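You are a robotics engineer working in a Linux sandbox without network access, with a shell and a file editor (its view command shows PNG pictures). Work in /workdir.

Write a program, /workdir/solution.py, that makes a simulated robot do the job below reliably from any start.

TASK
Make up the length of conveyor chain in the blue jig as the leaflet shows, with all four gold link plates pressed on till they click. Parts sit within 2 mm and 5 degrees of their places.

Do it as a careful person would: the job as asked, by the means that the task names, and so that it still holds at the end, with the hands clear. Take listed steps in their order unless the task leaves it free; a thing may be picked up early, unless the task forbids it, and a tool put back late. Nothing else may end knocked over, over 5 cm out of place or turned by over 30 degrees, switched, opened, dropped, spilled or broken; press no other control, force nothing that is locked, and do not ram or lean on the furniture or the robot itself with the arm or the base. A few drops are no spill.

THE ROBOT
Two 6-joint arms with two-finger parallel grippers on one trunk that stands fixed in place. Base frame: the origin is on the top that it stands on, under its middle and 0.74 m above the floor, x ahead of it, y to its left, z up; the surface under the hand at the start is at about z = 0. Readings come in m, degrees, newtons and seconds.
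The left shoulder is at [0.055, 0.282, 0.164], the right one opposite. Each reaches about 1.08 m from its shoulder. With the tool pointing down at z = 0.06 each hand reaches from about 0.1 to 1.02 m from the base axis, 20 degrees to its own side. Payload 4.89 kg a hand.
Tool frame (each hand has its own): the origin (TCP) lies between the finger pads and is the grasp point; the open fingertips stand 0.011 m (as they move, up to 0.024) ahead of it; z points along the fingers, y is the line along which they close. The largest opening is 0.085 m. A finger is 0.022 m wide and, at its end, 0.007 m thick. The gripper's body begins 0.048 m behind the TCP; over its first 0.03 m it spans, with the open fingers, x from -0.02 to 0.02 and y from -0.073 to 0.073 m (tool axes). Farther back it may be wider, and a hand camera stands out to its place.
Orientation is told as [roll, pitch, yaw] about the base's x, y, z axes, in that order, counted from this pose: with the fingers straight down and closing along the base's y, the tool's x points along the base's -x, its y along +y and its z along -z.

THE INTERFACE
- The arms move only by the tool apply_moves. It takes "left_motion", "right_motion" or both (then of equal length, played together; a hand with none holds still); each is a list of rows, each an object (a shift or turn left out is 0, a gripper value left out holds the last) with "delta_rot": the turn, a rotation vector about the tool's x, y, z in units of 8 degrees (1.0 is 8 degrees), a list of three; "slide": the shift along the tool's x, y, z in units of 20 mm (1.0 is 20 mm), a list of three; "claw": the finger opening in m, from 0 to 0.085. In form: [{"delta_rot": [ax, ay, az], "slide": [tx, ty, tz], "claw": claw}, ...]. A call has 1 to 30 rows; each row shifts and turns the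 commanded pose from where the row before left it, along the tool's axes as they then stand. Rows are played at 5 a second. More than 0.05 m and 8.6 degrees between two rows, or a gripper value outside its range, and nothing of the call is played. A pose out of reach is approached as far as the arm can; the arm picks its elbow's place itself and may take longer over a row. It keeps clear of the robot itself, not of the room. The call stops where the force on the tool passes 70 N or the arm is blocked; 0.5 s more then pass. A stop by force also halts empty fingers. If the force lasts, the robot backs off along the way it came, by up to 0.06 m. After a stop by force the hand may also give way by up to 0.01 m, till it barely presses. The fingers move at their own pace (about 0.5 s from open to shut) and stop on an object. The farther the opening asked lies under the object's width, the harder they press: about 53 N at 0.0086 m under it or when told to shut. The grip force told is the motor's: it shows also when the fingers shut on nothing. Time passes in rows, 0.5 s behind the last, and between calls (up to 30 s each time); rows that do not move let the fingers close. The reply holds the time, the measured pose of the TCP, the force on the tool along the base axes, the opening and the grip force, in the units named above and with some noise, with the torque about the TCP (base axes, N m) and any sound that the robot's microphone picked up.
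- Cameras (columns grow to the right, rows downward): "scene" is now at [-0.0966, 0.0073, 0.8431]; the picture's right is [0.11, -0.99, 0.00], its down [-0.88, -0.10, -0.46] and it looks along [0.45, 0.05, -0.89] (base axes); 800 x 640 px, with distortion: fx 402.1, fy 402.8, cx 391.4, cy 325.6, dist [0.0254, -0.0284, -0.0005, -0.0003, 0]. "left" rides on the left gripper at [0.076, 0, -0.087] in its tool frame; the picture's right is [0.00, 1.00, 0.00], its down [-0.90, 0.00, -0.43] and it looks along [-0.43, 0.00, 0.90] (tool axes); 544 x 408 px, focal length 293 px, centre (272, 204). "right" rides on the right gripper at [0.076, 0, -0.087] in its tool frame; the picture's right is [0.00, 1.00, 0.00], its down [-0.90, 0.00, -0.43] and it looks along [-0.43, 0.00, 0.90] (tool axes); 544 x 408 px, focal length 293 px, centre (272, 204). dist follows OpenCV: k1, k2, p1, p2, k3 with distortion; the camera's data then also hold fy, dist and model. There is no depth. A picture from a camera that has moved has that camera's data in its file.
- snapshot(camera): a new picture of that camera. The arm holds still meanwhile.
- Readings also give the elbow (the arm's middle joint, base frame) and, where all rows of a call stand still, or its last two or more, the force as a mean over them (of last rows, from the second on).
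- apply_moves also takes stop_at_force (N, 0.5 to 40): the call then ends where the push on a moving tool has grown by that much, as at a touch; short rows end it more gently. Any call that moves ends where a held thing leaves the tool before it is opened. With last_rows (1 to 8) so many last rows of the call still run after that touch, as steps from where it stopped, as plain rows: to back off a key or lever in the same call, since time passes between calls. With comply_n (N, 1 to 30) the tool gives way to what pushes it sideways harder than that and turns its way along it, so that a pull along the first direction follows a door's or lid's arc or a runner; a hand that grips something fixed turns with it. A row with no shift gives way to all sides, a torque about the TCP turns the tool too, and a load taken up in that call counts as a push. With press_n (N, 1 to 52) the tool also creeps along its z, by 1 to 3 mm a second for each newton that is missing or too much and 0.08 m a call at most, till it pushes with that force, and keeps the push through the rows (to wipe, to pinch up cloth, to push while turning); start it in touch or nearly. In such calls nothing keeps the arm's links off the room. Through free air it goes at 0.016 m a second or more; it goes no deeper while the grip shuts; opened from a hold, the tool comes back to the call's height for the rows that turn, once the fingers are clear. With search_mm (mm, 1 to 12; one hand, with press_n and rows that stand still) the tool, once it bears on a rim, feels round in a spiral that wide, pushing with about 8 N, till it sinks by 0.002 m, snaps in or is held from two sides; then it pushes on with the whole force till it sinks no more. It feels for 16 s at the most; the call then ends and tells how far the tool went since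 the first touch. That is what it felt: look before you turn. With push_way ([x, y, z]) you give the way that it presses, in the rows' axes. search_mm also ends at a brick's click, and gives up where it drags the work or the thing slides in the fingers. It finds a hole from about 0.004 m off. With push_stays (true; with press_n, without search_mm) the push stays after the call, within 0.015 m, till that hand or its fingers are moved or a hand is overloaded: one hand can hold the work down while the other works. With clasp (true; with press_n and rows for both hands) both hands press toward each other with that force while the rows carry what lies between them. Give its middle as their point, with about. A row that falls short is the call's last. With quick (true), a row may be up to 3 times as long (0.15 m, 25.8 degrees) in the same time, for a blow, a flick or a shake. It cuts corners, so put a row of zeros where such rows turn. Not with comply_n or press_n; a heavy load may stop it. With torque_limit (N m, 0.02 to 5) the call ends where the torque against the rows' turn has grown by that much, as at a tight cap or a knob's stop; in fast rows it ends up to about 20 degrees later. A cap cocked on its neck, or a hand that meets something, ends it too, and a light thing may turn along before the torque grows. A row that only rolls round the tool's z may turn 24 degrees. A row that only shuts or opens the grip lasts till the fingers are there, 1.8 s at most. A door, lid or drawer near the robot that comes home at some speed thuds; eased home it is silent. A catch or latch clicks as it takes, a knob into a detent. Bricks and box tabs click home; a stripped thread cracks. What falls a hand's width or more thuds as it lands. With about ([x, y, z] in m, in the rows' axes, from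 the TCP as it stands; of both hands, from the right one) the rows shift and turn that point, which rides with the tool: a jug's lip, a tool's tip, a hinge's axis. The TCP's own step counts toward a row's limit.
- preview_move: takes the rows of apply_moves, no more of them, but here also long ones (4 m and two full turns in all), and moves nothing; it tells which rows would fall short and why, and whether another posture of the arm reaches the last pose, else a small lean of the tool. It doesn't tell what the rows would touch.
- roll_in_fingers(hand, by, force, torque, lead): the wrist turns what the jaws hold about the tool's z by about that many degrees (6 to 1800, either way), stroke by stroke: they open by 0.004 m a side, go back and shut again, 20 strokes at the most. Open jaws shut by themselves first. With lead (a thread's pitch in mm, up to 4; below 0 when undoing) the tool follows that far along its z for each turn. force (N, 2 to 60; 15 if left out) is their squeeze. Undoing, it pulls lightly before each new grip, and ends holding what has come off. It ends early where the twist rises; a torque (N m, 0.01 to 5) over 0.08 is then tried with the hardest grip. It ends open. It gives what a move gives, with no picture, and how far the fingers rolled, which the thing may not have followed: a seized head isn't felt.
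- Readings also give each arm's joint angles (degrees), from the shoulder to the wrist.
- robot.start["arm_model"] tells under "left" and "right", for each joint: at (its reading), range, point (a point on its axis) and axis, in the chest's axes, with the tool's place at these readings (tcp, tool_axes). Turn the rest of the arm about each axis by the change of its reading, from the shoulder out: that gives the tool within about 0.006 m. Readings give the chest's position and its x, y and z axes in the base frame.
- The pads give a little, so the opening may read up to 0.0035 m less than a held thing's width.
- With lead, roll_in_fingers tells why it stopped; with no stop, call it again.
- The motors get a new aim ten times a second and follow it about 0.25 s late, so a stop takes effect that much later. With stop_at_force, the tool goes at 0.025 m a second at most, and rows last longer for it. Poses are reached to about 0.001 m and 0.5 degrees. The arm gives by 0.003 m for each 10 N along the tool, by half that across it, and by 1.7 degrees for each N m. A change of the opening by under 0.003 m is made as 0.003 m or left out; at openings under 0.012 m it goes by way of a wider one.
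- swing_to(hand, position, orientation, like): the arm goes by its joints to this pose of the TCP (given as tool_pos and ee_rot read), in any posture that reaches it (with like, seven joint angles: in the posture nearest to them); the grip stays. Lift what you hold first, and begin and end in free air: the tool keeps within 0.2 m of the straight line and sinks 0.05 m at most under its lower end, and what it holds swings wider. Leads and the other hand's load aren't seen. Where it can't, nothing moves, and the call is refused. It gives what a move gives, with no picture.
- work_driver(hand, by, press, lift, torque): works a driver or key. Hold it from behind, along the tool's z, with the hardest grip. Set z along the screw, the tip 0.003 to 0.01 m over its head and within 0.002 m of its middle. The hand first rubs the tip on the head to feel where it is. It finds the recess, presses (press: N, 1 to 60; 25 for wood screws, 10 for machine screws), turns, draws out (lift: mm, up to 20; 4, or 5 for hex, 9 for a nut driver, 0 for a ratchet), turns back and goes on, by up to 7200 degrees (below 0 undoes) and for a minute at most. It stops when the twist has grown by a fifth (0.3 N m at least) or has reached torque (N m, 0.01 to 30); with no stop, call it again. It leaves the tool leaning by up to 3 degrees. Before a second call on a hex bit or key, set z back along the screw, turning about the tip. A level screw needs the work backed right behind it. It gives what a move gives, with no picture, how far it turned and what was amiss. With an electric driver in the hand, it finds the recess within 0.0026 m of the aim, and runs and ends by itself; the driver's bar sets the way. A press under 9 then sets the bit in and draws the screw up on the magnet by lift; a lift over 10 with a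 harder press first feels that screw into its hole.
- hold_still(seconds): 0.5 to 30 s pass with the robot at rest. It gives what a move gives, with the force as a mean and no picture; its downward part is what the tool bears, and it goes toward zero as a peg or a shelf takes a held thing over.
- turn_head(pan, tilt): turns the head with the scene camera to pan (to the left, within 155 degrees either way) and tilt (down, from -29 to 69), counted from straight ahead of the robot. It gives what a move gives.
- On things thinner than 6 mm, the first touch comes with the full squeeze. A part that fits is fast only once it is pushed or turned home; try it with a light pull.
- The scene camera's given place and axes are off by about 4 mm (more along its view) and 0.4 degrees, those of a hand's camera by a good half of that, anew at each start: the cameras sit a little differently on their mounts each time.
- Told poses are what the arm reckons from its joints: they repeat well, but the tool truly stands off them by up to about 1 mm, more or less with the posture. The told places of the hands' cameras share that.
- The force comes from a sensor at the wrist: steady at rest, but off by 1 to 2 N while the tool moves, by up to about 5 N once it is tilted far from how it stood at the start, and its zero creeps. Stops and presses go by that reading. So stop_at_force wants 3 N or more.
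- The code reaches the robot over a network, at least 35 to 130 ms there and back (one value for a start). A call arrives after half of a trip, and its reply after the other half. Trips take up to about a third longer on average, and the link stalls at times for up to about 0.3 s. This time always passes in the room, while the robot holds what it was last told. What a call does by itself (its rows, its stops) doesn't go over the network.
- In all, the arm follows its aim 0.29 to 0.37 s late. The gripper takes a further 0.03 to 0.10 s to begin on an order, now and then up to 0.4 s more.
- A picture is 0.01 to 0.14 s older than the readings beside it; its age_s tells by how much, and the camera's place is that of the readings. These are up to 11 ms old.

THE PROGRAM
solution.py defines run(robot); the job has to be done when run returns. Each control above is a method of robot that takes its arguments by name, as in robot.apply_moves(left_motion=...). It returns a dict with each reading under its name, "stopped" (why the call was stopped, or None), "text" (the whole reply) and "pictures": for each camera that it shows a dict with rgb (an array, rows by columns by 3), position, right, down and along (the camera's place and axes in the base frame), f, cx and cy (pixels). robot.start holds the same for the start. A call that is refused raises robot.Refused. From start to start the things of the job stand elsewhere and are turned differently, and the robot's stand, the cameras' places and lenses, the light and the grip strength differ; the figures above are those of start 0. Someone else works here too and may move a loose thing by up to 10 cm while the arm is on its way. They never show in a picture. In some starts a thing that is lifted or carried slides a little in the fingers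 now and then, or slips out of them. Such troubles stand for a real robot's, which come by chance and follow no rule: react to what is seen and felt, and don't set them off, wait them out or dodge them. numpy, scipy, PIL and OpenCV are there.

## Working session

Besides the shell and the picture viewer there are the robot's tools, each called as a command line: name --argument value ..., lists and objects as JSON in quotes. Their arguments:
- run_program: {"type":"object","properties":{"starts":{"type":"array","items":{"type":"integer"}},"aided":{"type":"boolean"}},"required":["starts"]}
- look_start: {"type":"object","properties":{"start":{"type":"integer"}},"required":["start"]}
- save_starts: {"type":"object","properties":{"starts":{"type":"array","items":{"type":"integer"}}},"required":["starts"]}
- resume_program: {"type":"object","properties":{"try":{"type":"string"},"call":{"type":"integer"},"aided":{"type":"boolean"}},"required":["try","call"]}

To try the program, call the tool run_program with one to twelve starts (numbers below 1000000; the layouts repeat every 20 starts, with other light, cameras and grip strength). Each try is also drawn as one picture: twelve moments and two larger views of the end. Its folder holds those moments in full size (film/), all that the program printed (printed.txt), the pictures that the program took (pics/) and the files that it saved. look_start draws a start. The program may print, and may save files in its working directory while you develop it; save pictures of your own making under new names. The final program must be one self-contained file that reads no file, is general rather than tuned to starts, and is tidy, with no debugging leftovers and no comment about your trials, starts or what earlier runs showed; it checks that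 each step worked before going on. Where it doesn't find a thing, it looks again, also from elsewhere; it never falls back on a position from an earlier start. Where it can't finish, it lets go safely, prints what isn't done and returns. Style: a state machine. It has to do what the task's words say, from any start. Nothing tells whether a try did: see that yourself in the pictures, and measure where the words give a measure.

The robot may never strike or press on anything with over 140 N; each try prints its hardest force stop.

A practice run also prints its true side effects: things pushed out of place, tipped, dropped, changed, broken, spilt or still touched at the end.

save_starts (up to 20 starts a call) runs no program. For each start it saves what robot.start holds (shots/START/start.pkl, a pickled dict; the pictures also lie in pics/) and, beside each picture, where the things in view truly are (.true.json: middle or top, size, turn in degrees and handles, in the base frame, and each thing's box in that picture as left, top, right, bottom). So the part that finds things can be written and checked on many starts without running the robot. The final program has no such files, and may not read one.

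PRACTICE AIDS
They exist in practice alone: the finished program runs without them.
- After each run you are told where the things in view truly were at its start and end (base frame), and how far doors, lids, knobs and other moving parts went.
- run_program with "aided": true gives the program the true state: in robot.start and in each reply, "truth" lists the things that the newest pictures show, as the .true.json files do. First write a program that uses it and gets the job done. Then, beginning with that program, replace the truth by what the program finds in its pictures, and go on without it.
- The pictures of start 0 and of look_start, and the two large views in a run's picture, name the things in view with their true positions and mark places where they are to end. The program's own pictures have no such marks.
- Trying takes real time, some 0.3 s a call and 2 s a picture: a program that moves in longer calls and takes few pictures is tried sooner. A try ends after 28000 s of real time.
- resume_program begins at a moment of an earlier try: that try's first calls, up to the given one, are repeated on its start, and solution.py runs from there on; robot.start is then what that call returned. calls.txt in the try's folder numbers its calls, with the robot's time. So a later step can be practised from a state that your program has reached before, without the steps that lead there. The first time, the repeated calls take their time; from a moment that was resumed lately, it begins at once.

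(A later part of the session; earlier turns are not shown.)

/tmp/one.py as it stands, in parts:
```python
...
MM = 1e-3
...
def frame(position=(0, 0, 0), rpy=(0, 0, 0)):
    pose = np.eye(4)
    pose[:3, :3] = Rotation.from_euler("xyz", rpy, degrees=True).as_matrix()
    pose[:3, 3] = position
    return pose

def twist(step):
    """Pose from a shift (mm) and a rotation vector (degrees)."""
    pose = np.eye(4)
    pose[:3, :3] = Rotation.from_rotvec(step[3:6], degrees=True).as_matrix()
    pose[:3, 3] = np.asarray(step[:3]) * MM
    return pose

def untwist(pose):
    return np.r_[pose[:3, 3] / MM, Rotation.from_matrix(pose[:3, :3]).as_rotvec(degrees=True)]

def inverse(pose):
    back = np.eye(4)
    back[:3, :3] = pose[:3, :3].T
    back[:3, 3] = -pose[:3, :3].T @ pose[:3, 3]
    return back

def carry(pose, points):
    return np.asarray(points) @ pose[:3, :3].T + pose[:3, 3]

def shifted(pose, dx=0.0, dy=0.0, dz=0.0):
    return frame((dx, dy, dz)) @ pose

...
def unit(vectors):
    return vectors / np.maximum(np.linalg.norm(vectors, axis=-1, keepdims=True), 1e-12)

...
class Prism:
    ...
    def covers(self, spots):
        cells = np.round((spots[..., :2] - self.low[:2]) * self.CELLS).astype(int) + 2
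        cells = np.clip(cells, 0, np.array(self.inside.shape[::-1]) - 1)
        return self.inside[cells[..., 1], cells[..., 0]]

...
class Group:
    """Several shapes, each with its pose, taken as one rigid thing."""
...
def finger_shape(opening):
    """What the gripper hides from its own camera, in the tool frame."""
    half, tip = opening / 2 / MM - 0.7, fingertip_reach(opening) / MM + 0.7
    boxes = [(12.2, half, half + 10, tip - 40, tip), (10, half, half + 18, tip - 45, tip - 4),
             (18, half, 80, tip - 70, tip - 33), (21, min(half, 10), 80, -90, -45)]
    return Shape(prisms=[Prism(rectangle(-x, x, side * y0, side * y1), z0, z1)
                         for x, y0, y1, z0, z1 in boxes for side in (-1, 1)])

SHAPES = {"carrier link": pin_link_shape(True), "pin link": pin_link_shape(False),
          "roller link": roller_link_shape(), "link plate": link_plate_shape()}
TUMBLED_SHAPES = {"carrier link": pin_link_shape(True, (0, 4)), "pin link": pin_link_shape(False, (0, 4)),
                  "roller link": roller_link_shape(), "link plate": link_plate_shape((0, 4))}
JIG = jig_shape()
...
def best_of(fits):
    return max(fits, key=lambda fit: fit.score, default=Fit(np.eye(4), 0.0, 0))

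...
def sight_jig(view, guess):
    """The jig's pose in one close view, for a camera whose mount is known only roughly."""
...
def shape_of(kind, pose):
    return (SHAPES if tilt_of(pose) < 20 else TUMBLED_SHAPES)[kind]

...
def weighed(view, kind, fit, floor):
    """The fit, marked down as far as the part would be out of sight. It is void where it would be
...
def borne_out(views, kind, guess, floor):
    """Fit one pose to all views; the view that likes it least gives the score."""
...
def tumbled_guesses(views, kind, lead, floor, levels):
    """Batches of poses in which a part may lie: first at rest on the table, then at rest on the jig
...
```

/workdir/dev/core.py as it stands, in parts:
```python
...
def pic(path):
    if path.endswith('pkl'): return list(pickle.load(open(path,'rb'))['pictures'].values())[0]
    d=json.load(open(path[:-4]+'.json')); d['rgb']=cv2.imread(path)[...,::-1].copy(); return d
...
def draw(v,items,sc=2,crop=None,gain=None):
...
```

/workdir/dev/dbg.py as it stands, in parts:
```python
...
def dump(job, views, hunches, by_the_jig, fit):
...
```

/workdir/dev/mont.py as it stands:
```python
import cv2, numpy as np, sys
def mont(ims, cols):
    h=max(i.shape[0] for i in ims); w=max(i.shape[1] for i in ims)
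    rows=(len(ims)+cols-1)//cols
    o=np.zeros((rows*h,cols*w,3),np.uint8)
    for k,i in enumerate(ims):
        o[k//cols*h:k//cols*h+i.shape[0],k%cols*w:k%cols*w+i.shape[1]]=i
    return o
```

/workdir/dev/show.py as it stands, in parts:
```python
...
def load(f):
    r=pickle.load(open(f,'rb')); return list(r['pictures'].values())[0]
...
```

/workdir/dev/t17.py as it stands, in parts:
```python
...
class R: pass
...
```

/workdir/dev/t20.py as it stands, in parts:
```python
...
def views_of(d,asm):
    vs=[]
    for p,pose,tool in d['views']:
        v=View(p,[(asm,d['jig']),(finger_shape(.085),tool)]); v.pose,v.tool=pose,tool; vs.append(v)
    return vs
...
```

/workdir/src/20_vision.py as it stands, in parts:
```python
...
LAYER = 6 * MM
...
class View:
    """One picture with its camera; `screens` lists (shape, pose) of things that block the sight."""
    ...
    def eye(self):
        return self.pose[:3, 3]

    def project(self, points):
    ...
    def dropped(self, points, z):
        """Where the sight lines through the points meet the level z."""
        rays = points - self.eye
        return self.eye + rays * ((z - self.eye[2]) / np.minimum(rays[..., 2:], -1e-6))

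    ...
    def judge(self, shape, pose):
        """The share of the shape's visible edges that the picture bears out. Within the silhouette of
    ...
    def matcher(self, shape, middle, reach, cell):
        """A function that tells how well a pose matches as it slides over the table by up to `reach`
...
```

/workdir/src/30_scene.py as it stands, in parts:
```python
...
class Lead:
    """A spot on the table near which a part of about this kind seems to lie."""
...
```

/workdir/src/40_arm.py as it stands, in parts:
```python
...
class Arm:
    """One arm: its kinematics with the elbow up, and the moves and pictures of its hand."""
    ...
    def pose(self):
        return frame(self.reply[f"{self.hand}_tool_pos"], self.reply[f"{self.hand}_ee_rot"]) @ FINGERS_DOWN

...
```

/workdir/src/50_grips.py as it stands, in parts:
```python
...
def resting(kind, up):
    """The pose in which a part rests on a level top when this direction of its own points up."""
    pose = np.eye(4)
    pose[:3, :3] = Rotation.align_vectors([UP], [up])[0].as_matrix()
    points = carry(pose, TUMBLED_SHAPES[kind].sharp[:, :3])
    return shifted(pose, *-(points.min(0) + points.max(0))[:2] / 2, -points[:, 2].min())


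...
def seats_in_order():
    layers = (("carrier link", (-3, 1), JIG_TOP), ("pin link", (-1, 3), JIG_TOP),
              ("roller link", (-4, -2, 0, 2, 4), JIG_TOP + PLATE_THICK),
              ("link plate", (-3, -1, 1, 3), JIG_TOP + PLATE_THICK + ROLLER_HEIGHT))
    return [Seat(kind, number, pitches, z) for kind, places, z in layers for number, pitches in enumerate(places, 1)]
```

```bash
cd /workdir; ls runs/044_start200/pics | grep png | tr '\n' ' '; grep -n snapshot runs/044_start200/calls.txt | tr '\n' ';' | cut -c1-3000
```

```text
000_left.png 000_right.png 000_scene.png 012_scene.png 017_left.png 021_left.png 025_left.png 029_left.png 033_left.png 043_right.png 047_right.png 051_right.png 055_right.png 059_right.png 063_right.png 067_right.png 080_right.png 091_right.png 095_right.png 105_left.png 122_scene.png 127_right.png 131_right.png 138_scene.png 145_left.png 148_left.png 155_scene.png 159_right.png 162_right.png 169_scene.png 173_right.png 176_right.png 183_scene.png 187_right.png 190_right.png 197_scene.png 201_left.png 204_left.png 212_scene.png 216_right.png 219_right.png 226_scene.png 231_left.png 234_left.png 237_left.png 240_left.png 243_left.png 246_left.png 250_left.png 257_scene.png 261_left.png 264_left.png 267_left.png 270_left.png 274_left.png 277_left.png 280_left.png 288_right.png 296_scene.png 301_left.png 304_left.png 311_scene.png 315_right.png 318_right.png 325_scene.png 330_left.png 333_left.png 336_left.png 339_left.png 342_left.png 346_left.png 349_left.png 356_scene.png 361_left.png 364_left.png 367_left.png 371_left.png 374_left.png 380_right.png 383_right.png 10:10 22.8 s snapshot;14:14 32.7 s snapshot;17:17 40.9 s snapshot;20:20 46.9 s snapshot;23:23 54.4 s snapshot;26:26 61.7 s snapshot;33:33 87.2 s snapshot;36:36 95.5 s snapshot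;39:39 101.3 s snapshot;42:42 109.0 s snapshot;45:45 116.5 s snapshot;48:48 123.2 s snapshot;51:51 128.4 s snapshot;62:62 144.3 s snapshot;72:72 159.1 s snapshot;75:75 163.9 s snapshot;83:83 189.1 s snapshot;98:98 215.2 s snapshot;103:103 226.5 s snapshot;106:106 231.3 s snapshot;112:112 273.3 s snapshot;118:118 291.2 s snapshot;121:121 294.2 s snapshot;127:127 338.4 s snapshot;131:131 349.6 s snapshot;134:134 353.5 s snapshot;140:140 397.4 s snapshot;144:144 406.6 s snapshot;147:147 410.4 s snapshot;153:153 452.0 s snapshot;157:157 461.6 s snapshot;160:160 466.2 s snapshot;166:166 503.4 s snapshot;170:170 515.0 s snapshot;173:173 520.6 s snapshot;180:180 567.6 s snapshot;184:184 580.6 s snapshot;187:187 587.2 s snapshot;193:193 629.2 s snapshot;198:198 642.1 s snapshot;201:201 645.0 s snapshot;204:204 648.5 s snapshot;207:207 652.3 s snapshot;210:210 655.9 s snapshot;213:213 662.0 s snapshot;216:216 666.1 s snapshot;222:222 709.0 s snapshot;226:226 720.8 s snapshot;229:229 723.5 s snapshot;232:232 727.1 s snapshot;235:235 730.7 s snapshot;239:239 735.4 s snapshot;242:242 740.3 s snapshot;245:245 746.2 s snapshot;252:252 796.9 s snapshot;260:260 812.9 s snapshot;265:265 826.6 s snapshot;268:268 829.6 s snapshot;274:274 872.0 s snapshot;278:278 883.0 s snapshot;281:281 886.9 s snapshot;287:287 931.3 s snapshot;292:292 944.5 s snapshot;295:295 947.3 s snapshot;298:298 951.0 s snapshot;301:301 954.8 s snapshot;304:304 958.4 s snapshot;308:308 968.6 s snapshot;311:311 972.0 s snapshot;317:317 1015.0 s snapshot;322:322 1028.1 s snapshot;325:325 1030.8 s snapshot;328:328 1034.2 s snapshot;332:332 1039.2 s snapshot;335:335 1042.7 s snapshot;341:341 1057.7 s snapshot;344:344 1062.0 s snapshot;
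```

View /workdir/runs/044_start200/film.png

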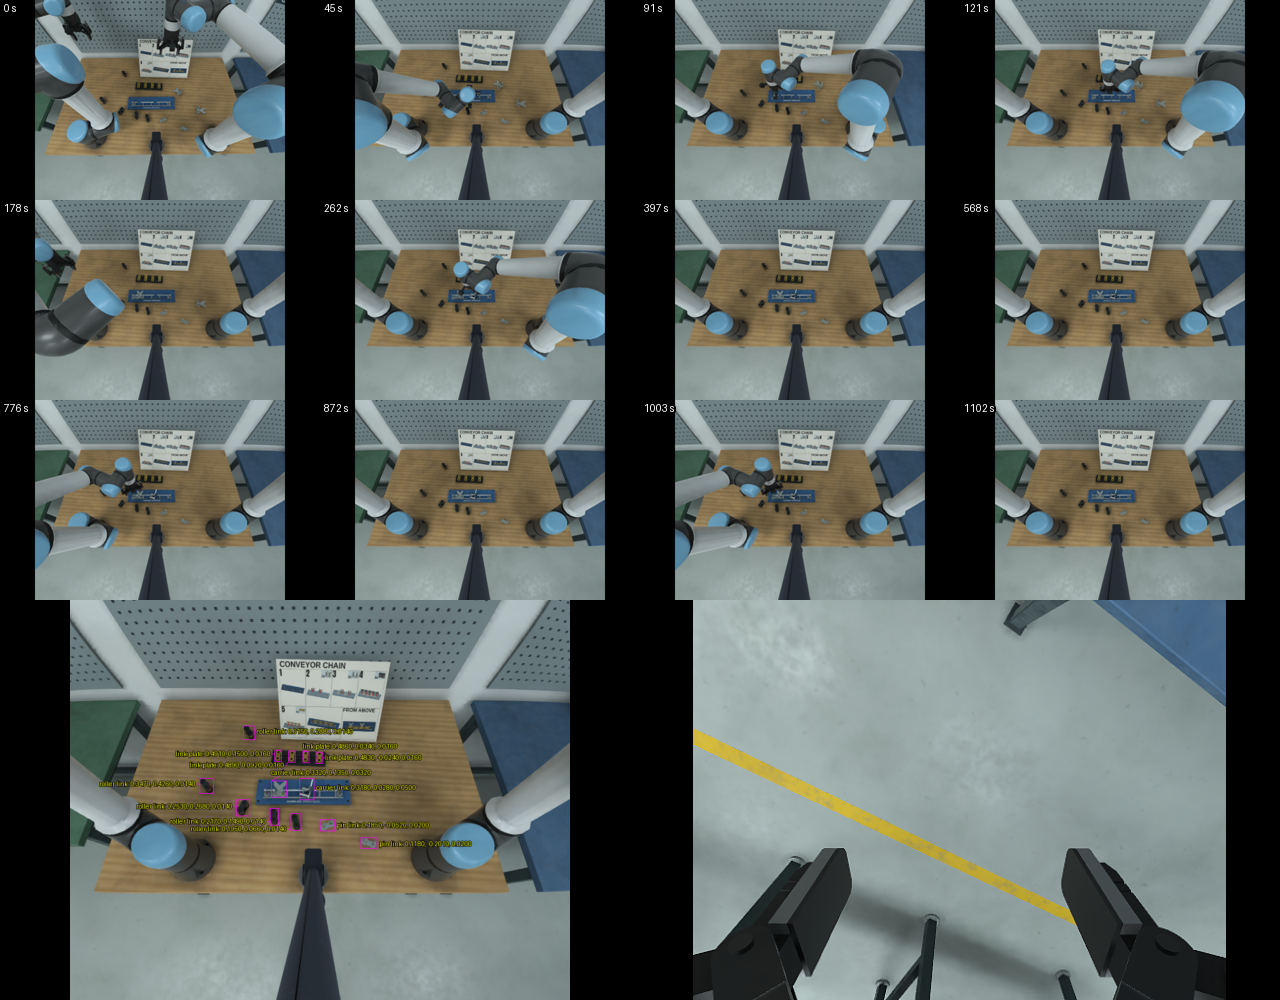

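```bash
cd /workdir; python - <<'P'
import cv2,numpy as np
fs="127_right 131_right 145_left 148_left 159_right 162_right 173_right 176_right 277_left 280_left 288_right 304_left".split()
ims=[]
for f in fs:
    im=cv2.imread(f'runs/044_start200/pics/{f}.png')[::-1,::-1].copy()
    im=np.clip(im*(130/np.percentile(im,70)),0,255).astype(np.uint8)
    cv2.putText(im,f,(5,18),0,.6,(0,255,255),2); ims.append(im)
cv2.imwrite('dev/a.png',np.vstack([np.hstack(ims[i:i+3]) for i in range(0,12,3)]))
P
```

```text
(no output)
```

View /workdir/dev/a.png

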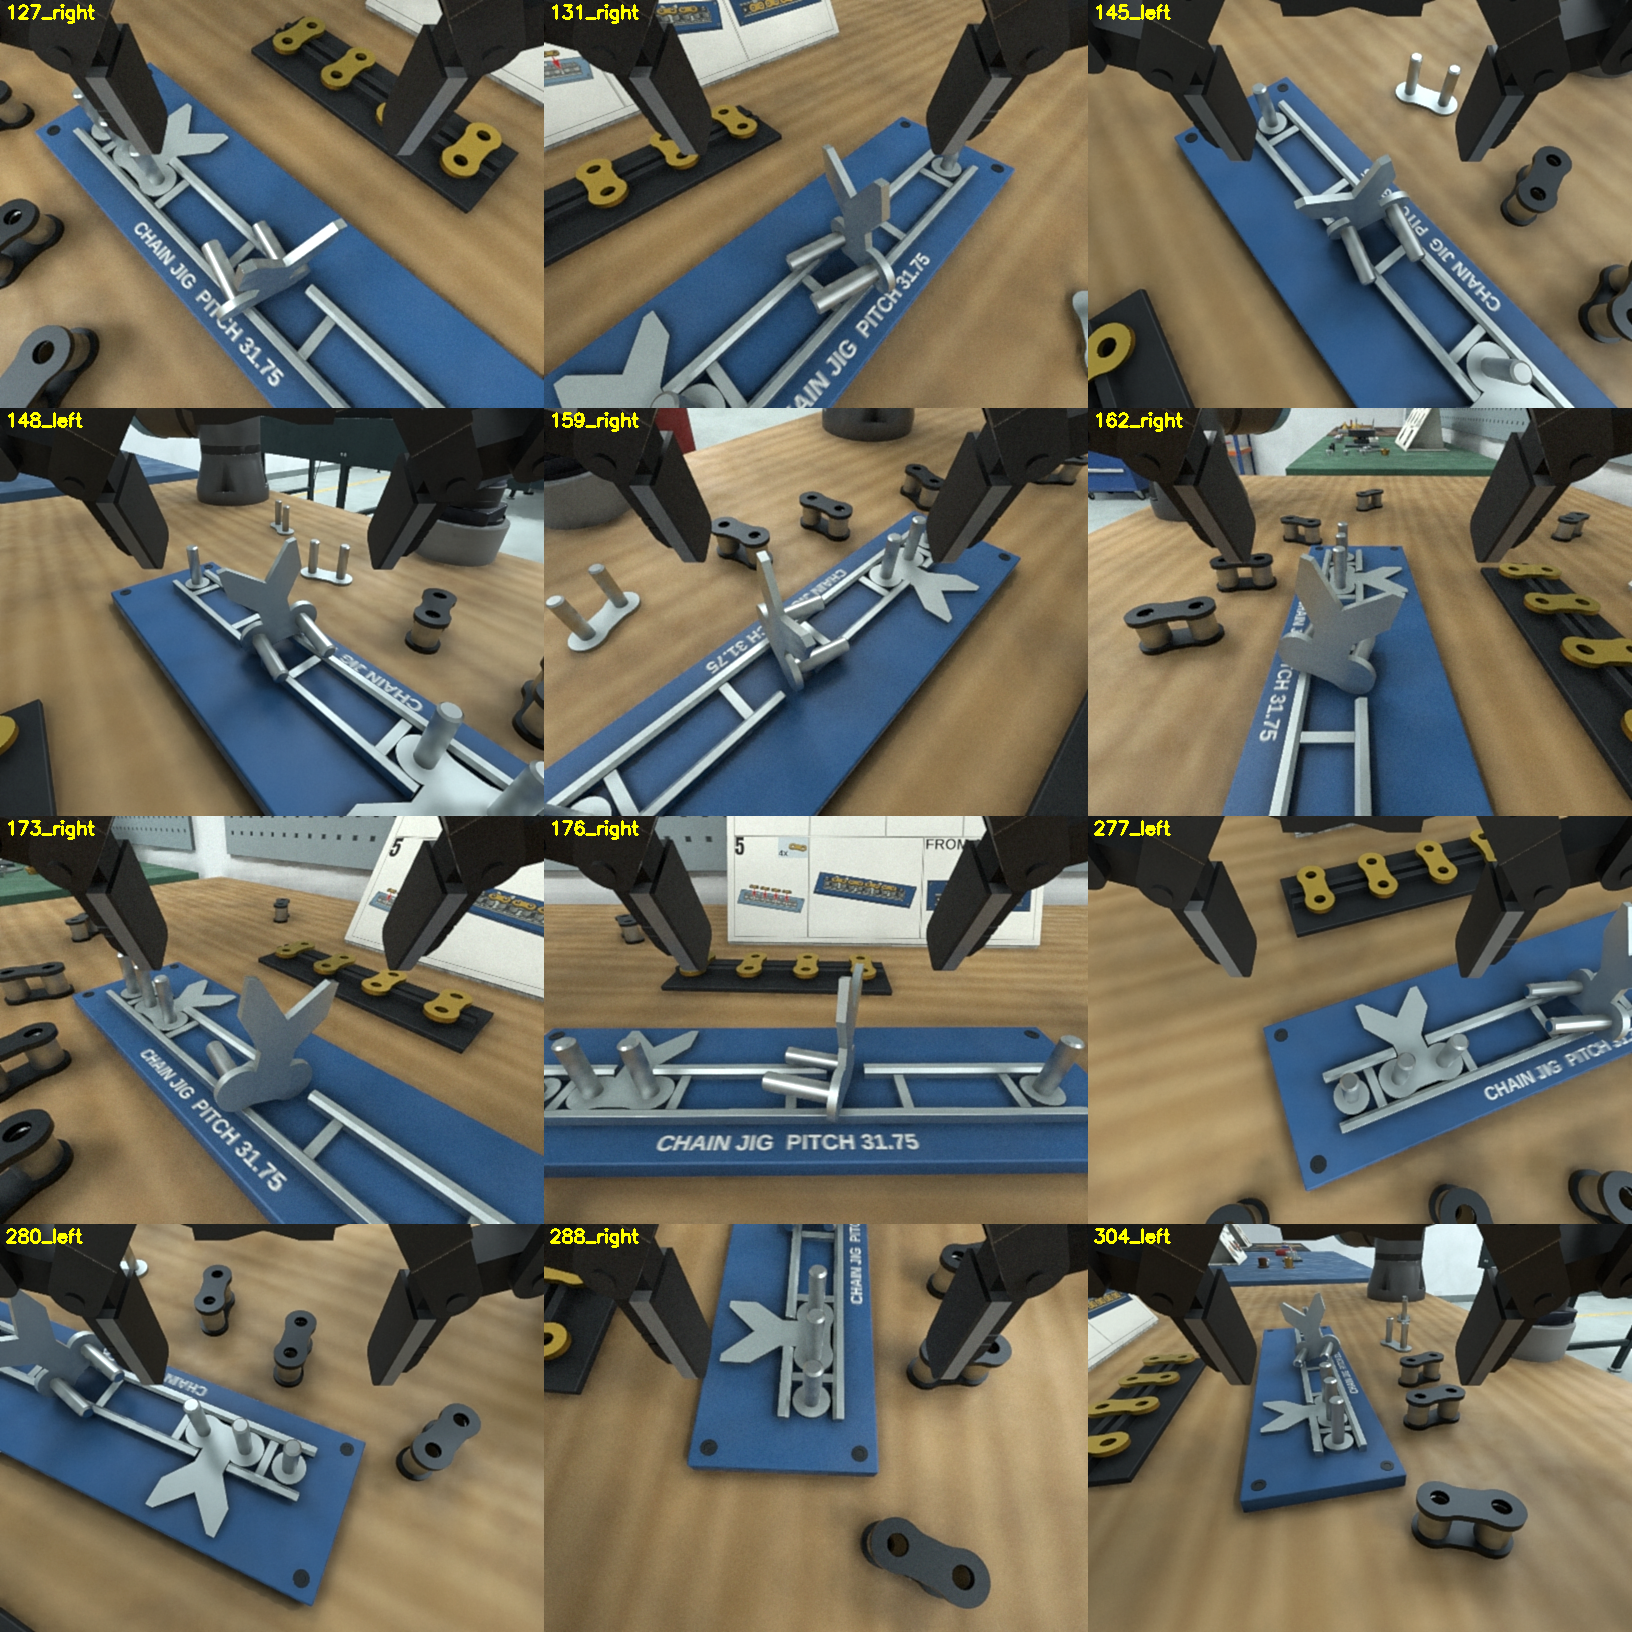

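```bash
cd /workdir; cat dev/core.py; cat dev/show.py | head -40; cat > dev/t32.py <<'P'
exec(open('/workdir/dev/t20.py').read().split("if __name__=='__main__':\n  for f in")[0])
import os
run='044_start200'; os.makedirs('runs/900_x',exist_ok=True)
jig=frame((.31,.0403,0),(0,0,-90)); seats=seats_in_order(); filled=[i<1 for i in range(13)]
asm=Group([(JIG,np.eye(4))]+[(SHAPES[s.kind],s.pose(np.eye(4))) for s,x in zip(seats,filled) if x])
pairs=["127_right 131_right","145_left 148_left","159_right 162_right","173_right 176_right","187_right 190_right","201_left 204_left","216_right 219_right"]
st=pickle.load(open('shots/0/start.pkl','rb')); r=R(); r.start=st; arm=Arm(r,'right')
for i,pr in enumerate(pairs):
    vs=[]
    for f in pr.split():
        p=pic(f'runs/{run}/pics/{f}.png'); v=View(p); tool=v.pose@inverse(arm.mount)
        v.screens=[(finger_shape(.085),tool)]
        fit=sight_jig(v,jig); fit=v.fit(asm,fit.pose,(2,2,2,1,1,1)); print(f,round(fit.score,2),untwist(inverse(jig)@fit.pose).round(1))
        c=jig@inverse(fit.pose); vs.append((p,c@v.pose,c@tool))
    pickle.dump(dict(views=vs,jig=jig,kind='carrier link',hunches=[],filled=filled,lead=(np.array([.31,.025]),.045),by=True,
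       truth=[dict(name='carrier link',centre=[.318,.028,.05])],fit=(np.eye(4),0)),open(f'runs/900_x/s{i:03d}.pkl','wb'))
P
python dev/t32.py
```

```text
import glob,pickle,json,sys
sys.path.insert(0,'/workdir/dev')
exec(compile(''.join(open(f).read() for f in sorted(glob.glob('/workdir/src/*.py'))),'core_src','exec'))
from mont import mont
np.set_printoptions(precision=2,suppress=True,linewidth=170)
def pic(path):
    if path.endswith('pkl'): return list(pickle.load(open(path,'rb'))['pictures'].values())[0]
    d=json.load(open(path[:-4]+'.json')); d['rgb']=cv2.imread(path)[...,::-1].copy(); return d
NOM=np.eye(4); NOM[:3,:3]=np.array([[0,1,0],[-.9027,0,-.4303],[-.4303,0,.9027]]).T; NOM[:3,3]=[.076,0,-.087]
def hview(path,err=np.eye(4),opening=0.085):
    v=View(pic(path)); v.tool=v.pose@inverse(NOM); v.pose=v.pose@err; v.screens=[(finger_shape(opening),v.tool)]; return v
def draw(v,items,sc=2,crop=None,gain=None):
    im=v.image[...,::-1]; im=np.clip(im*(gain or 130/np.percentile(im,70)),0,255).astype(np.uint8)
    im=cv2.resize(im,None,fx=sc,fy=sc,interpolation=cv2.INTER_CUBIC); allp=[]
    for sh,pose in items:
        P,T=v.outline(sh,pose)
        if len(P)==0: continue
        px,n,o,s=v.edges_near(pose,P,T,1.5); allp.append(px)
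        for u,a,b in zip(px,o,s): cv2.circle(im,tuple(np.round((u+.5)*sc-.5).astype(int)),1,(0,255,0) if abs(a)<.75 and b>1.2*v.faint else (0,0,255),-1)
    if crop and allp:
        c=np.vstack(allp); c=(c.min(0)+c.max(0))/2; c=np.clip(c,crop/2,v.size-crop/2); x,y=((c-crop/2)*sc).astype(int); im=im[y:y+crop*sc,x:x+crop*sc]
    return np.ascontiguousarray(im[::-1,::-1] if v.size[0]<600 else im)
import sys,pickle,cv2,numpy as np
sys.path.insert(0,'/workdir/dev')
from mont import mont
def load(f):
    r=pickle.load(open(f,'rb')); return list(r['pictures'].values())[0]
if __name__=='__main__':
    out,cols,sc=sys.argv[1],int(sys.argv[2]),float(sys.argv[3])
    ims=[]
    for f in sys.argv[4:]:
        im=load(f)['rgb'][...,::-1] if f.endswith('pkl') else cv2.imread(f)
        if im.shape[0]==408: im=im[::-1,::-1]
        im=cv2.resize(np.ascontiguousarray(im),None,fx=sc,fy=sc,interpolation=cv2.INTER_CUBIC)
        cv2.putText(im,f.split('/')[-1],(5,15),0,0.5,(0,255,255),1)
        ims.append(im)
    cv2.imwrite(out,mont(ims,cols))
127_right 0.87 [ 3.  -0.1  5.9 -0.4  0.1 -0.1]
131_right 0.83 [-1.9 -2.4  4.9  0.2 -0.2 -0.1]
145_left 0.85 [ 1.3  2.1 -1.8  0.2 -0.1 -0.1]
148_left 0.72 [ 2.4  0.8 -1.7  0.5 -0.2  0. ]
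159_right 0.79 [ 2.7  4.8  4.8 -0.   0.1 -0.1]
162_right 0.71 [ 5.5  2.2  3.2 -0.3  0.1 -0.1]
173_right 0.78 [ 4.8 -1.9  3.7  0.  -0.  -0.1]
176_right 0.79 [ 1.2 -4.3  3.9  0.1  0.  -0. ]
187_right 0.82 [ 3.4  0.4  6.  -0.1  0.  -0. ]
190_right 0.89 [-1.4 -2.8  5.2  0.2 -0.  -0.1]
201_left 0.99 [ 4.4  4.5 -4.8 -0.3 -0.2 -0.4]
204_left 0.0 [ 20. -20.   0.   0.   0.   0.]
216_right 0.59 [-0.8 10.3  3.8  4.9 -0.1 -0. ]
219_right 0.86 [ 3.1 -0.2  5.8 -0.3  0.1 -0.1]
```

```bash
cd /workdir; rm runs/900_x/s00[56].pkl; cat > dev/t33.py <<'P'
exec(open('/workdir/dev/t20.py').read().split("if __name__=='__main__':\n  for f in")[0])
kind='carrier link'; sh=TUMBLED_SHAPES[kind]
mid0=np.mean([g(sh.sharp[:,:3],0) for g in (np.min,np.max)],0)
d=pickle.load(open('runs/900_x/s001.pkl','rb')); seats=seats_in_order()
asm=Group([(JIG,np.eye(4))]+[(SHAPES[s.kind],s.pose(np.eye(4))) for s,x in zip(seats,d['filled']) if x])
vs=views_of(d,asm); fits=[]
for roll,pitch,yaw in product((80,95,110),(-20,-10,0,10,20),(163,)):
    P=frame(rpy=(roll,pitch,yaw)); P[:3,3]=np.array([.318,.028,.05])-P[:3,:3]@mid0
    fits.append(borne_out(vs,kind,P,0))
b=best_of(fits); print(b.score,b.pose, Rotation.from_matrix(b.pose[:3,:3]).as_euler('xyz',degrees=True), carry(b.pose,sh.sharp[:,:3])[:,2].min())
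pickle.dump(b.pose,open('dev/p200.pkl','wb'))
ims=[]
for i in range(5):
    d=pickle.load(open(f'runs/900_x/s{i:03d}.pkl','rb')); vs=views_of(d,asm); f=borne_out(vs,kind,b.pose,0)
    print(i,round(f.score,2),[(round(v.judge(sh,f.pose).score,2),round(v.judge(shape_of('pin link',f.pose),f.pose).score,2),round(weighed(v,kind,v.judge(sh,f.pose),0).score,2)) for v in vs])
    ims+=[draw(v,[(sh,f.pose)],2,200) for v in vs]
    lead=Lead(d['lead'][0],kind,0,d['lead'][1]); t=time.time()
    for n,gs in enumerate(tumbled_guesses(vs,kind,lead,0,(0,.016,.032,.046))):
        e=[untwist(inverse(b.pose@frame(mid0))@g@frame(mid0)) for g in gs]; c=[(np.linalg.norm(x[:3]),np.linalg.norm(x[3:])) for x in e]
        k=np.argmin([a+b_/2 for a,b_ in c])
        if c[k][0]<15 and c[k][1]<40: print('  batch',n,'rank',k,np.round(c[k]),round(borne_out(vs,kind,gs[k],0).score,2))
    print('  t',time.time()-t)
cv2.imwrite('dev/a.png',mont(ims,4))
P
python dev/t33.py
```

```text
0.7714828094507743 [[-0.92  0.26  0.29  0.31]
 [ 0.28 -0.06  0.96  0.01]
 [ 0.27  0.96 -0.02  0.03]
 [ 0.    0.    0.    1.  ]] [ 91.19 -15.66 162.95] 0.01186985060484155
0 0.77 [(0.74, 0.59, 0.74), (0.77, 0.61, 0.77)]
  t 40.04155874252319
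1 0.77 [(0.73, 0.6, 0.73), (0.83, 0.71, 0.83)]
  t 45.17770218849182
2 0.73 [(0.73, 0.57, 0.73), (0.76, 0.57, 0.76)]
  batch 7 rank 3 [ 6. 20.] 0.21
  t 46.62630009651184
3 0.8 [(0.83, 0.64, 0.83), (0.8, 0.65, 0.8)]
  batch 7 rank 5 [ 6. 22.] 0.16
  batch 15 rank 14 [ 6. 10.] 0.26
  t 42.84882831573486
4 0.66 [(0.84, 0.66, np.float64(0.66)), (0.78, 0.66, 0.78)]
  batch 15 rank 2 [ 8. 10.] 0.39
  t 41.84073829650879
```

View /workdir/dev/a.png

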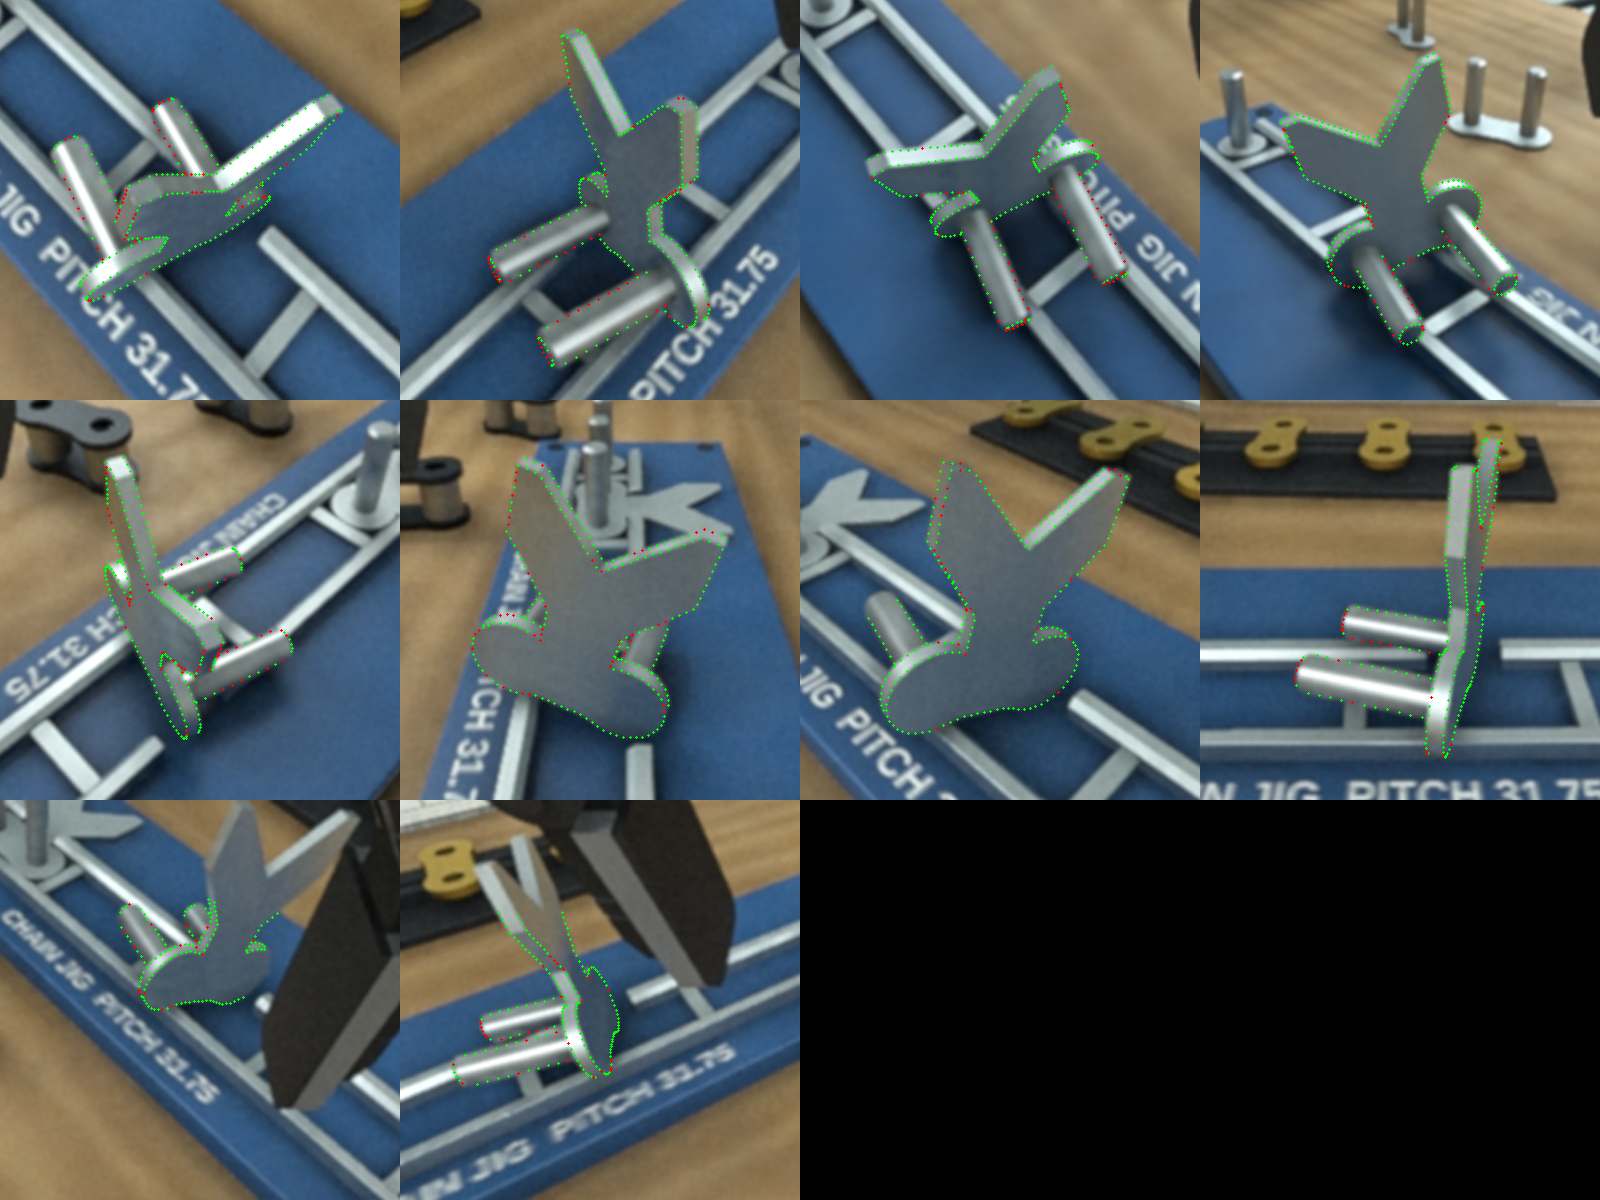

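```bash
cd /workdir; cat > dev/t34.py <<'P'
exec(open('/workdir/dev/t20.py').read().split("if __name__=='__main__':\n  for f in")[0])
ims=[]
for f in ['900_x/s000','900_x/s002','043_start118/s035','043_start118/s041','039_start2/s014','036_start2/s014']:
    d=pickle.load(open(f'runs/{f}.pkl','rb'))
    v=View(d['views'][1][0]); r,g,b=np.log(v.image+6).transpose(2,0,1); w=r-b
    print(f,np.percentile(w,[2,10,30,50,70,85,95]))
    ims+=[draw(v,[],1), cv2.applyColorMap(np.clip((w+1.2)/2.4*255,0,255).astype(np.uint8),cv2.COLORMAP_TURBO)[::-1,::-1]]
cv2.imwrite('dev/a.png',cv2.resize(mont(ims,4),None,fx=.75,fy=.75,interpolation=cv2.INTER_AREA))
P
python dev/t34.py
```

```text
900_x/s000 [-0.88 -0.8  -0.08  0.12  0.49  0.52  0.56]
900_x/s002 [-0.87 -0.68 -0.07  0.29  0.43  0.5   0.55]
043_start118/s035 [-0.8  -0.61  0.18  0.49  0.53  0.56  0.6 ]
043_start118/s041 [-0.76 -0.6   0.07  0.36  0.55  0.58  0.62]
039_start2/s014 [-0.8  -0.03  0.4   0.45  0.47  0.5   0.52]
036_start2/s014 [-0.8  -0.03  0.4   0.45  0.47  0.5   0.52]
```

View /workdir/dev/a.png

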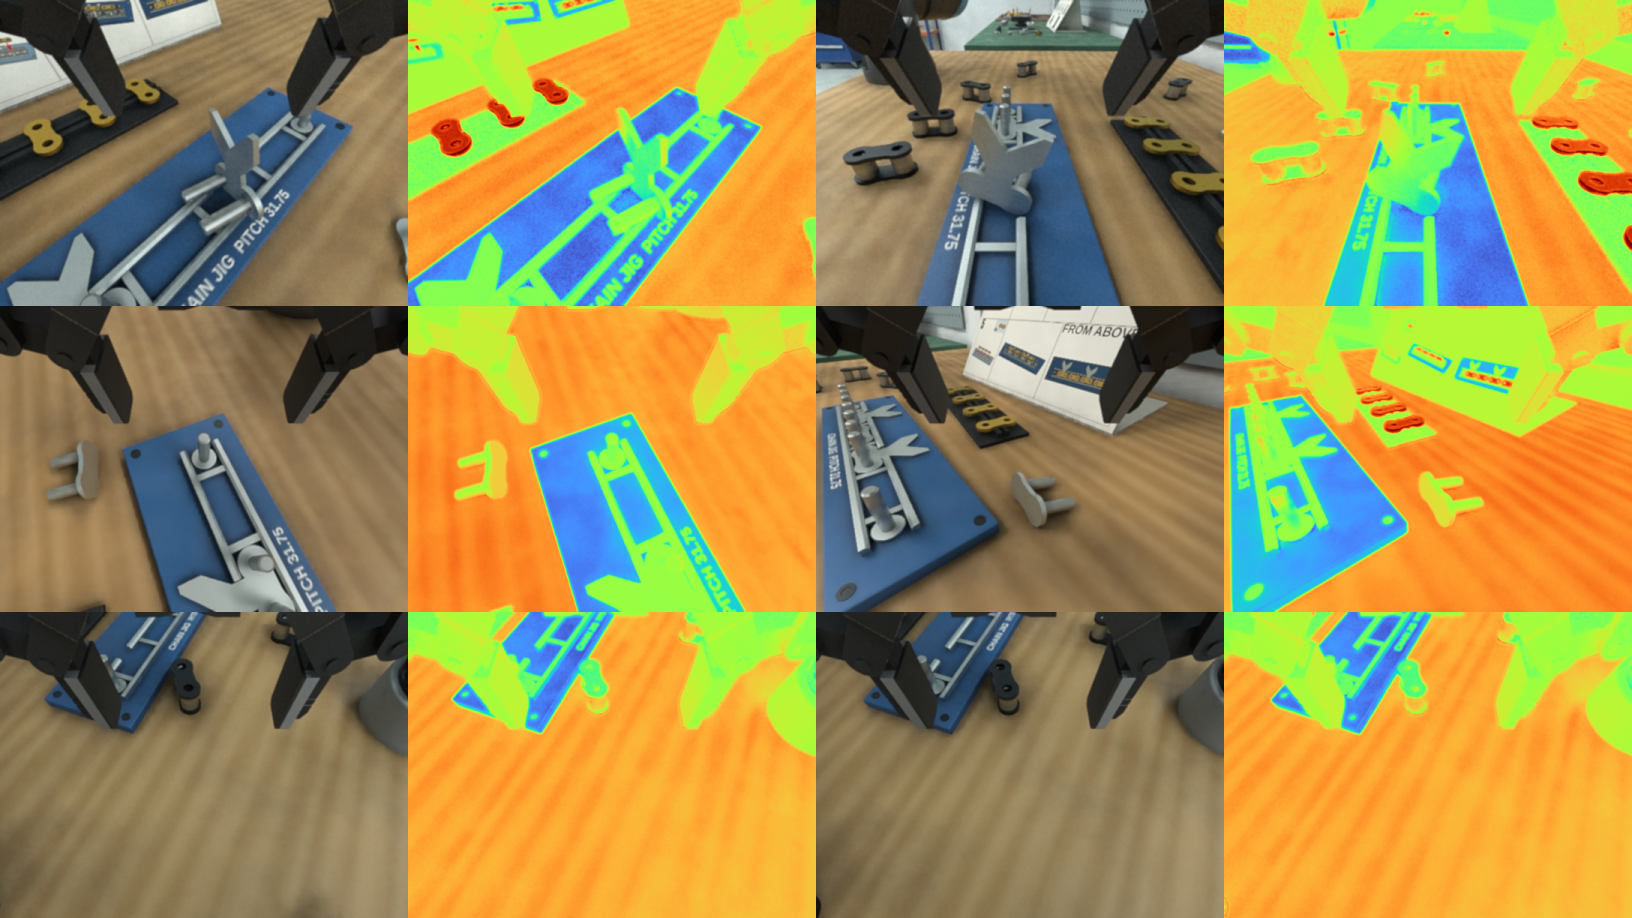

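```bash
cd /workdir; cat > dev/t35.py <<'P'
exec(open('/workdir/dev/t20.py').read().split("if __name__=='__main__':\n  for f in")[0])
def core_of(shape):
    pts=[]
    for p in shape.prisms:
        thick=p.high[2]-p.low[2]
        if thick>10 and shape.colour=='black': continue
        if thick>10: pts+= [(*((p.low+p.high)[:2]/2),z) for z in np.arange(p.low[2]+4,p.high[2]-1,4.)]
        else:
            g=np.array(list(product(np.arange(-24,25,8.),np.arange(-8,56,8.),[(p.low[2]+p.high[2])/2]))); pts+=list(g[p.covers(g)])
    return np.array(pts)*MM
def mask_of(v,colour):
    (red,green,blue),value=cv2.split(v.image+6),v.image.max(2)
    w=np.log(red/blue); w-=np.percentile(w,85)
    return {'gold':green>1.73*blue,'black':value<.65*np.percentile(value,70),'steel':(w>-.95)&(w<-.15)&(value>.5*np.percentile(value,70))}[colour]
def filler(v,shape,middle,reach,cell):
    span=int(np.linalg.norm(shape.sharp[:,:3],axis=1).max()*2/cell)+8
    x,y=np.meshgrid(*(c+np.arange(-reach-span,reach+span+1)*cell for c in middle[:2]))
    m=cv2.GaussianBlur(mask_of(v,shape.colour).astype(np.float32),(0,0),0.8*cell*v.focal[0]/np.linalg.norm(middle-v.eye)); core=core_of(shape)
    @cache
    def windows(level):
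        px=v.project(np.dstack([x,y,np.full_like(x,level)])).astype(np.float32)
        return np.lib.stride_tricks.sliding_window_view(cv2.remap(m,px,None,cv2.INTER_LINEAR),(2*reach+1,)*2)
    def match(pose):
        spots=carry(pose,core); levels=np.round(spots[:,2]/LAYER)*LAYER
        cells=np.round((v.dropped(spots,levels[:,None])-middle)[:,:2]/cell).astype(int)+span
        c,r=np.clip(cells,0,2*span).T
        return sum(windows(l)[r[at],c[at]].sum(0) for l in np.unique(levels) for at in [levels==l])/len(spots)
    return match
if __name__=='__main__':
  true=pickle.load(open('dev/p200.pkl','rb')); kind='carrier link'; sh=TUMBLED_SHAPES[kind]
  mid0=np.mean([g(sh.sharp[:,:3],0) for g in (np.min,np.max)],0); print(len(core_of(sh)))
  for i in map(int,sys.argv[1:]):
    d=pickle.load(open(f'runs/900_x/s{i:03d}.pkl','rb')); seats=seats_in_order()
    asm=Group([(JIG,np.eye(4))]+[(SHAPES[s.kind],s.pose(np.eye(4))) for s,x in zip(seats,d['filled']) if x]); vs=views_of(d,asm)
    rng=np.random.default_rng(0); spot=d['lead'][0]; middle=np.array([*spot,.03])
    for cell in (2*MM,3*MM):
      reach=int(.045/cell); t=time.time()
      M=[v.matcher(sh,middle,reach,cell) for v in vs]; F=[filler(v,sh,middle,reach,cell) for v in vs]
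      def evaluate(g):
        e=[m(g) for m in M]; f=[m(g) for m in F]; out=[]
        for lam in (0,.3,.6,1.2):
            _,val,_,(c,r)=cv2.minMaxLoc(e[0]+e[1]+lam*(f[0]+f[1])); p=shifted(g,(c-reach)*cell,(r-reach)*cell)
            x=untwist(inverse(true@frame(mid0))@p@frame(mid0)); out.append((val,np.linalg.norm(x[:3]),np.linalg.norm(x[3:])))
        return out
      gs=[frame((*spot,rng.uniform(.008,.024)),(0,0,rng.uniform(0,360)))@resting(kind,unit(rng.normal(size=3))) for _ in range(2000)]
      bg=np.array([evaluate(g) for g in gs]); far=bg[:,:,2]>35
      bar=[np.sort(bg[far[:,k],k,0])[-8] for k in range(4)]
      print(i,cell,'bar',np.round(bar,2),f'{time.time()-t:.0f}s')
      for ang in (0,5,10,15,20):
        res=[]
        for _ in range(60):
            p=true@frame(mid0)@twist([0,0,0,*(ang*unit(rng.normal(size=3)))])@frame(-mid0)
            res.append(evaluate(shifted(p,0,0,rng.uniform(-.008,.008))))
        res=np.array(res); print('   ',ang,((res[:,:,0]>bar)&(res[:,:,1]<10)).mean(0))
P
export OMP_NUM_THREADS=1 OPENBLAS_NUM_THREADS=1; (python dev/t35.py 0 1 > dev/o1.txt 2>&1 &); python dev/t35.py 2 3 > dev/o2.txt 2>&1; sleep 5; paste dev/o1.txt dev/o2.txt
```

```text
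	54
	2 0.002 bar [0.29 0.77 1.32 2.43] 9s
	    0 [0.65 0.88 0.88 0.87]
	    5 [0.2  0.77 0.8  0.75]
	    10 [0.02 0.27 0.47 0.53]
	    15 [0.   0.05 0.17 0.23]
	    20 [0.   0.   0.03 0.05]
	2 0.003 bar [0.26 0.74 1.27 2.39] 10s
	    0 [0.33 0.83 0.83 0.83]
	    5 [0.   0.75 0.77 0.75]
	    10 [0.   0.28 0.47 0.55]
	    15 [0.   0.03 0.07 0.15]
	    20 [0.   0.   0.02 0.07]
	3 0.002 bar [0.42 0.84 1.29 2.26] 9s
	    0 [0.48 0.93 1.   0.98]
	    5 [0.12 0.8  0.95 1.  ]
	    10 [0.   0.48 0.83 0.93]
	    15 [0.   0.12 0.32 0.55]
	    20 [0.   0.   0.15 0.28]
	3 0.003 bar [0.4  0.8  1.25 2.18] 9s
	    0 [0.08 0.87 1.   1.  ]
	    5 [0.   0.85 0.93 0.97]
	    10 [0.   0.4  0.73 0.87]
	    15 [0.   0.07 0.3  0.55]
	    20 [0.   0.   0.07 0.33]
```

```bash
cd /workdir; sleep 20; cat dev/o1.txt; ls runs/900_x
```

```text
54
0 0.002 bar [0.39 0.82 1.29 2.29] 12s
    0 [0.53 1.   1.   1.  ]
    5 [0.1  0.97 1.   1.  ]
    10 [0.   0.47 0.92 0.97]
    15 [0.   0.08 0.32 0.53]
    20 [0.   0.   0.08 0.18]
0 0.003 bar [0.36 0.77 1.21 2.17] 11s
    0 [0. 1. 1. 1.]
    5 [0.   0.98 1.   1.  ]
    10 [0.   0.53 0.92 0.98]
    15 [0.   0.08 0.48 0.75]
    20 [0.   0.   0.15 0.43]
1 0.002 bar [0.36 0.77 1.28 2.34] 12s
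    0 [0.73 1.   1.   0.98]
    5 [0.33 0.93 0.97 0.93]
    10 [0.07 0.57 0.78 0.82]
    15 [0.   0.37 0.42 0.58]
    20 [0.   0.12 0.17 0.18]
1 0.003 bar [0.36 0.77 1.26 2.33] 10s
    0 [0.05 0.87 1.   1.  ]
    5 [0.   0.83 0.9  0.87]
    10 [0.   0.32 0.6  0.65]
    15 [0.   0.02 0.25 0.28]
    20 [0.   0.   0.08 0.08]
s000.pkl
s001.pkl
s002.pkl
s003.pkl
s004.pkl
```

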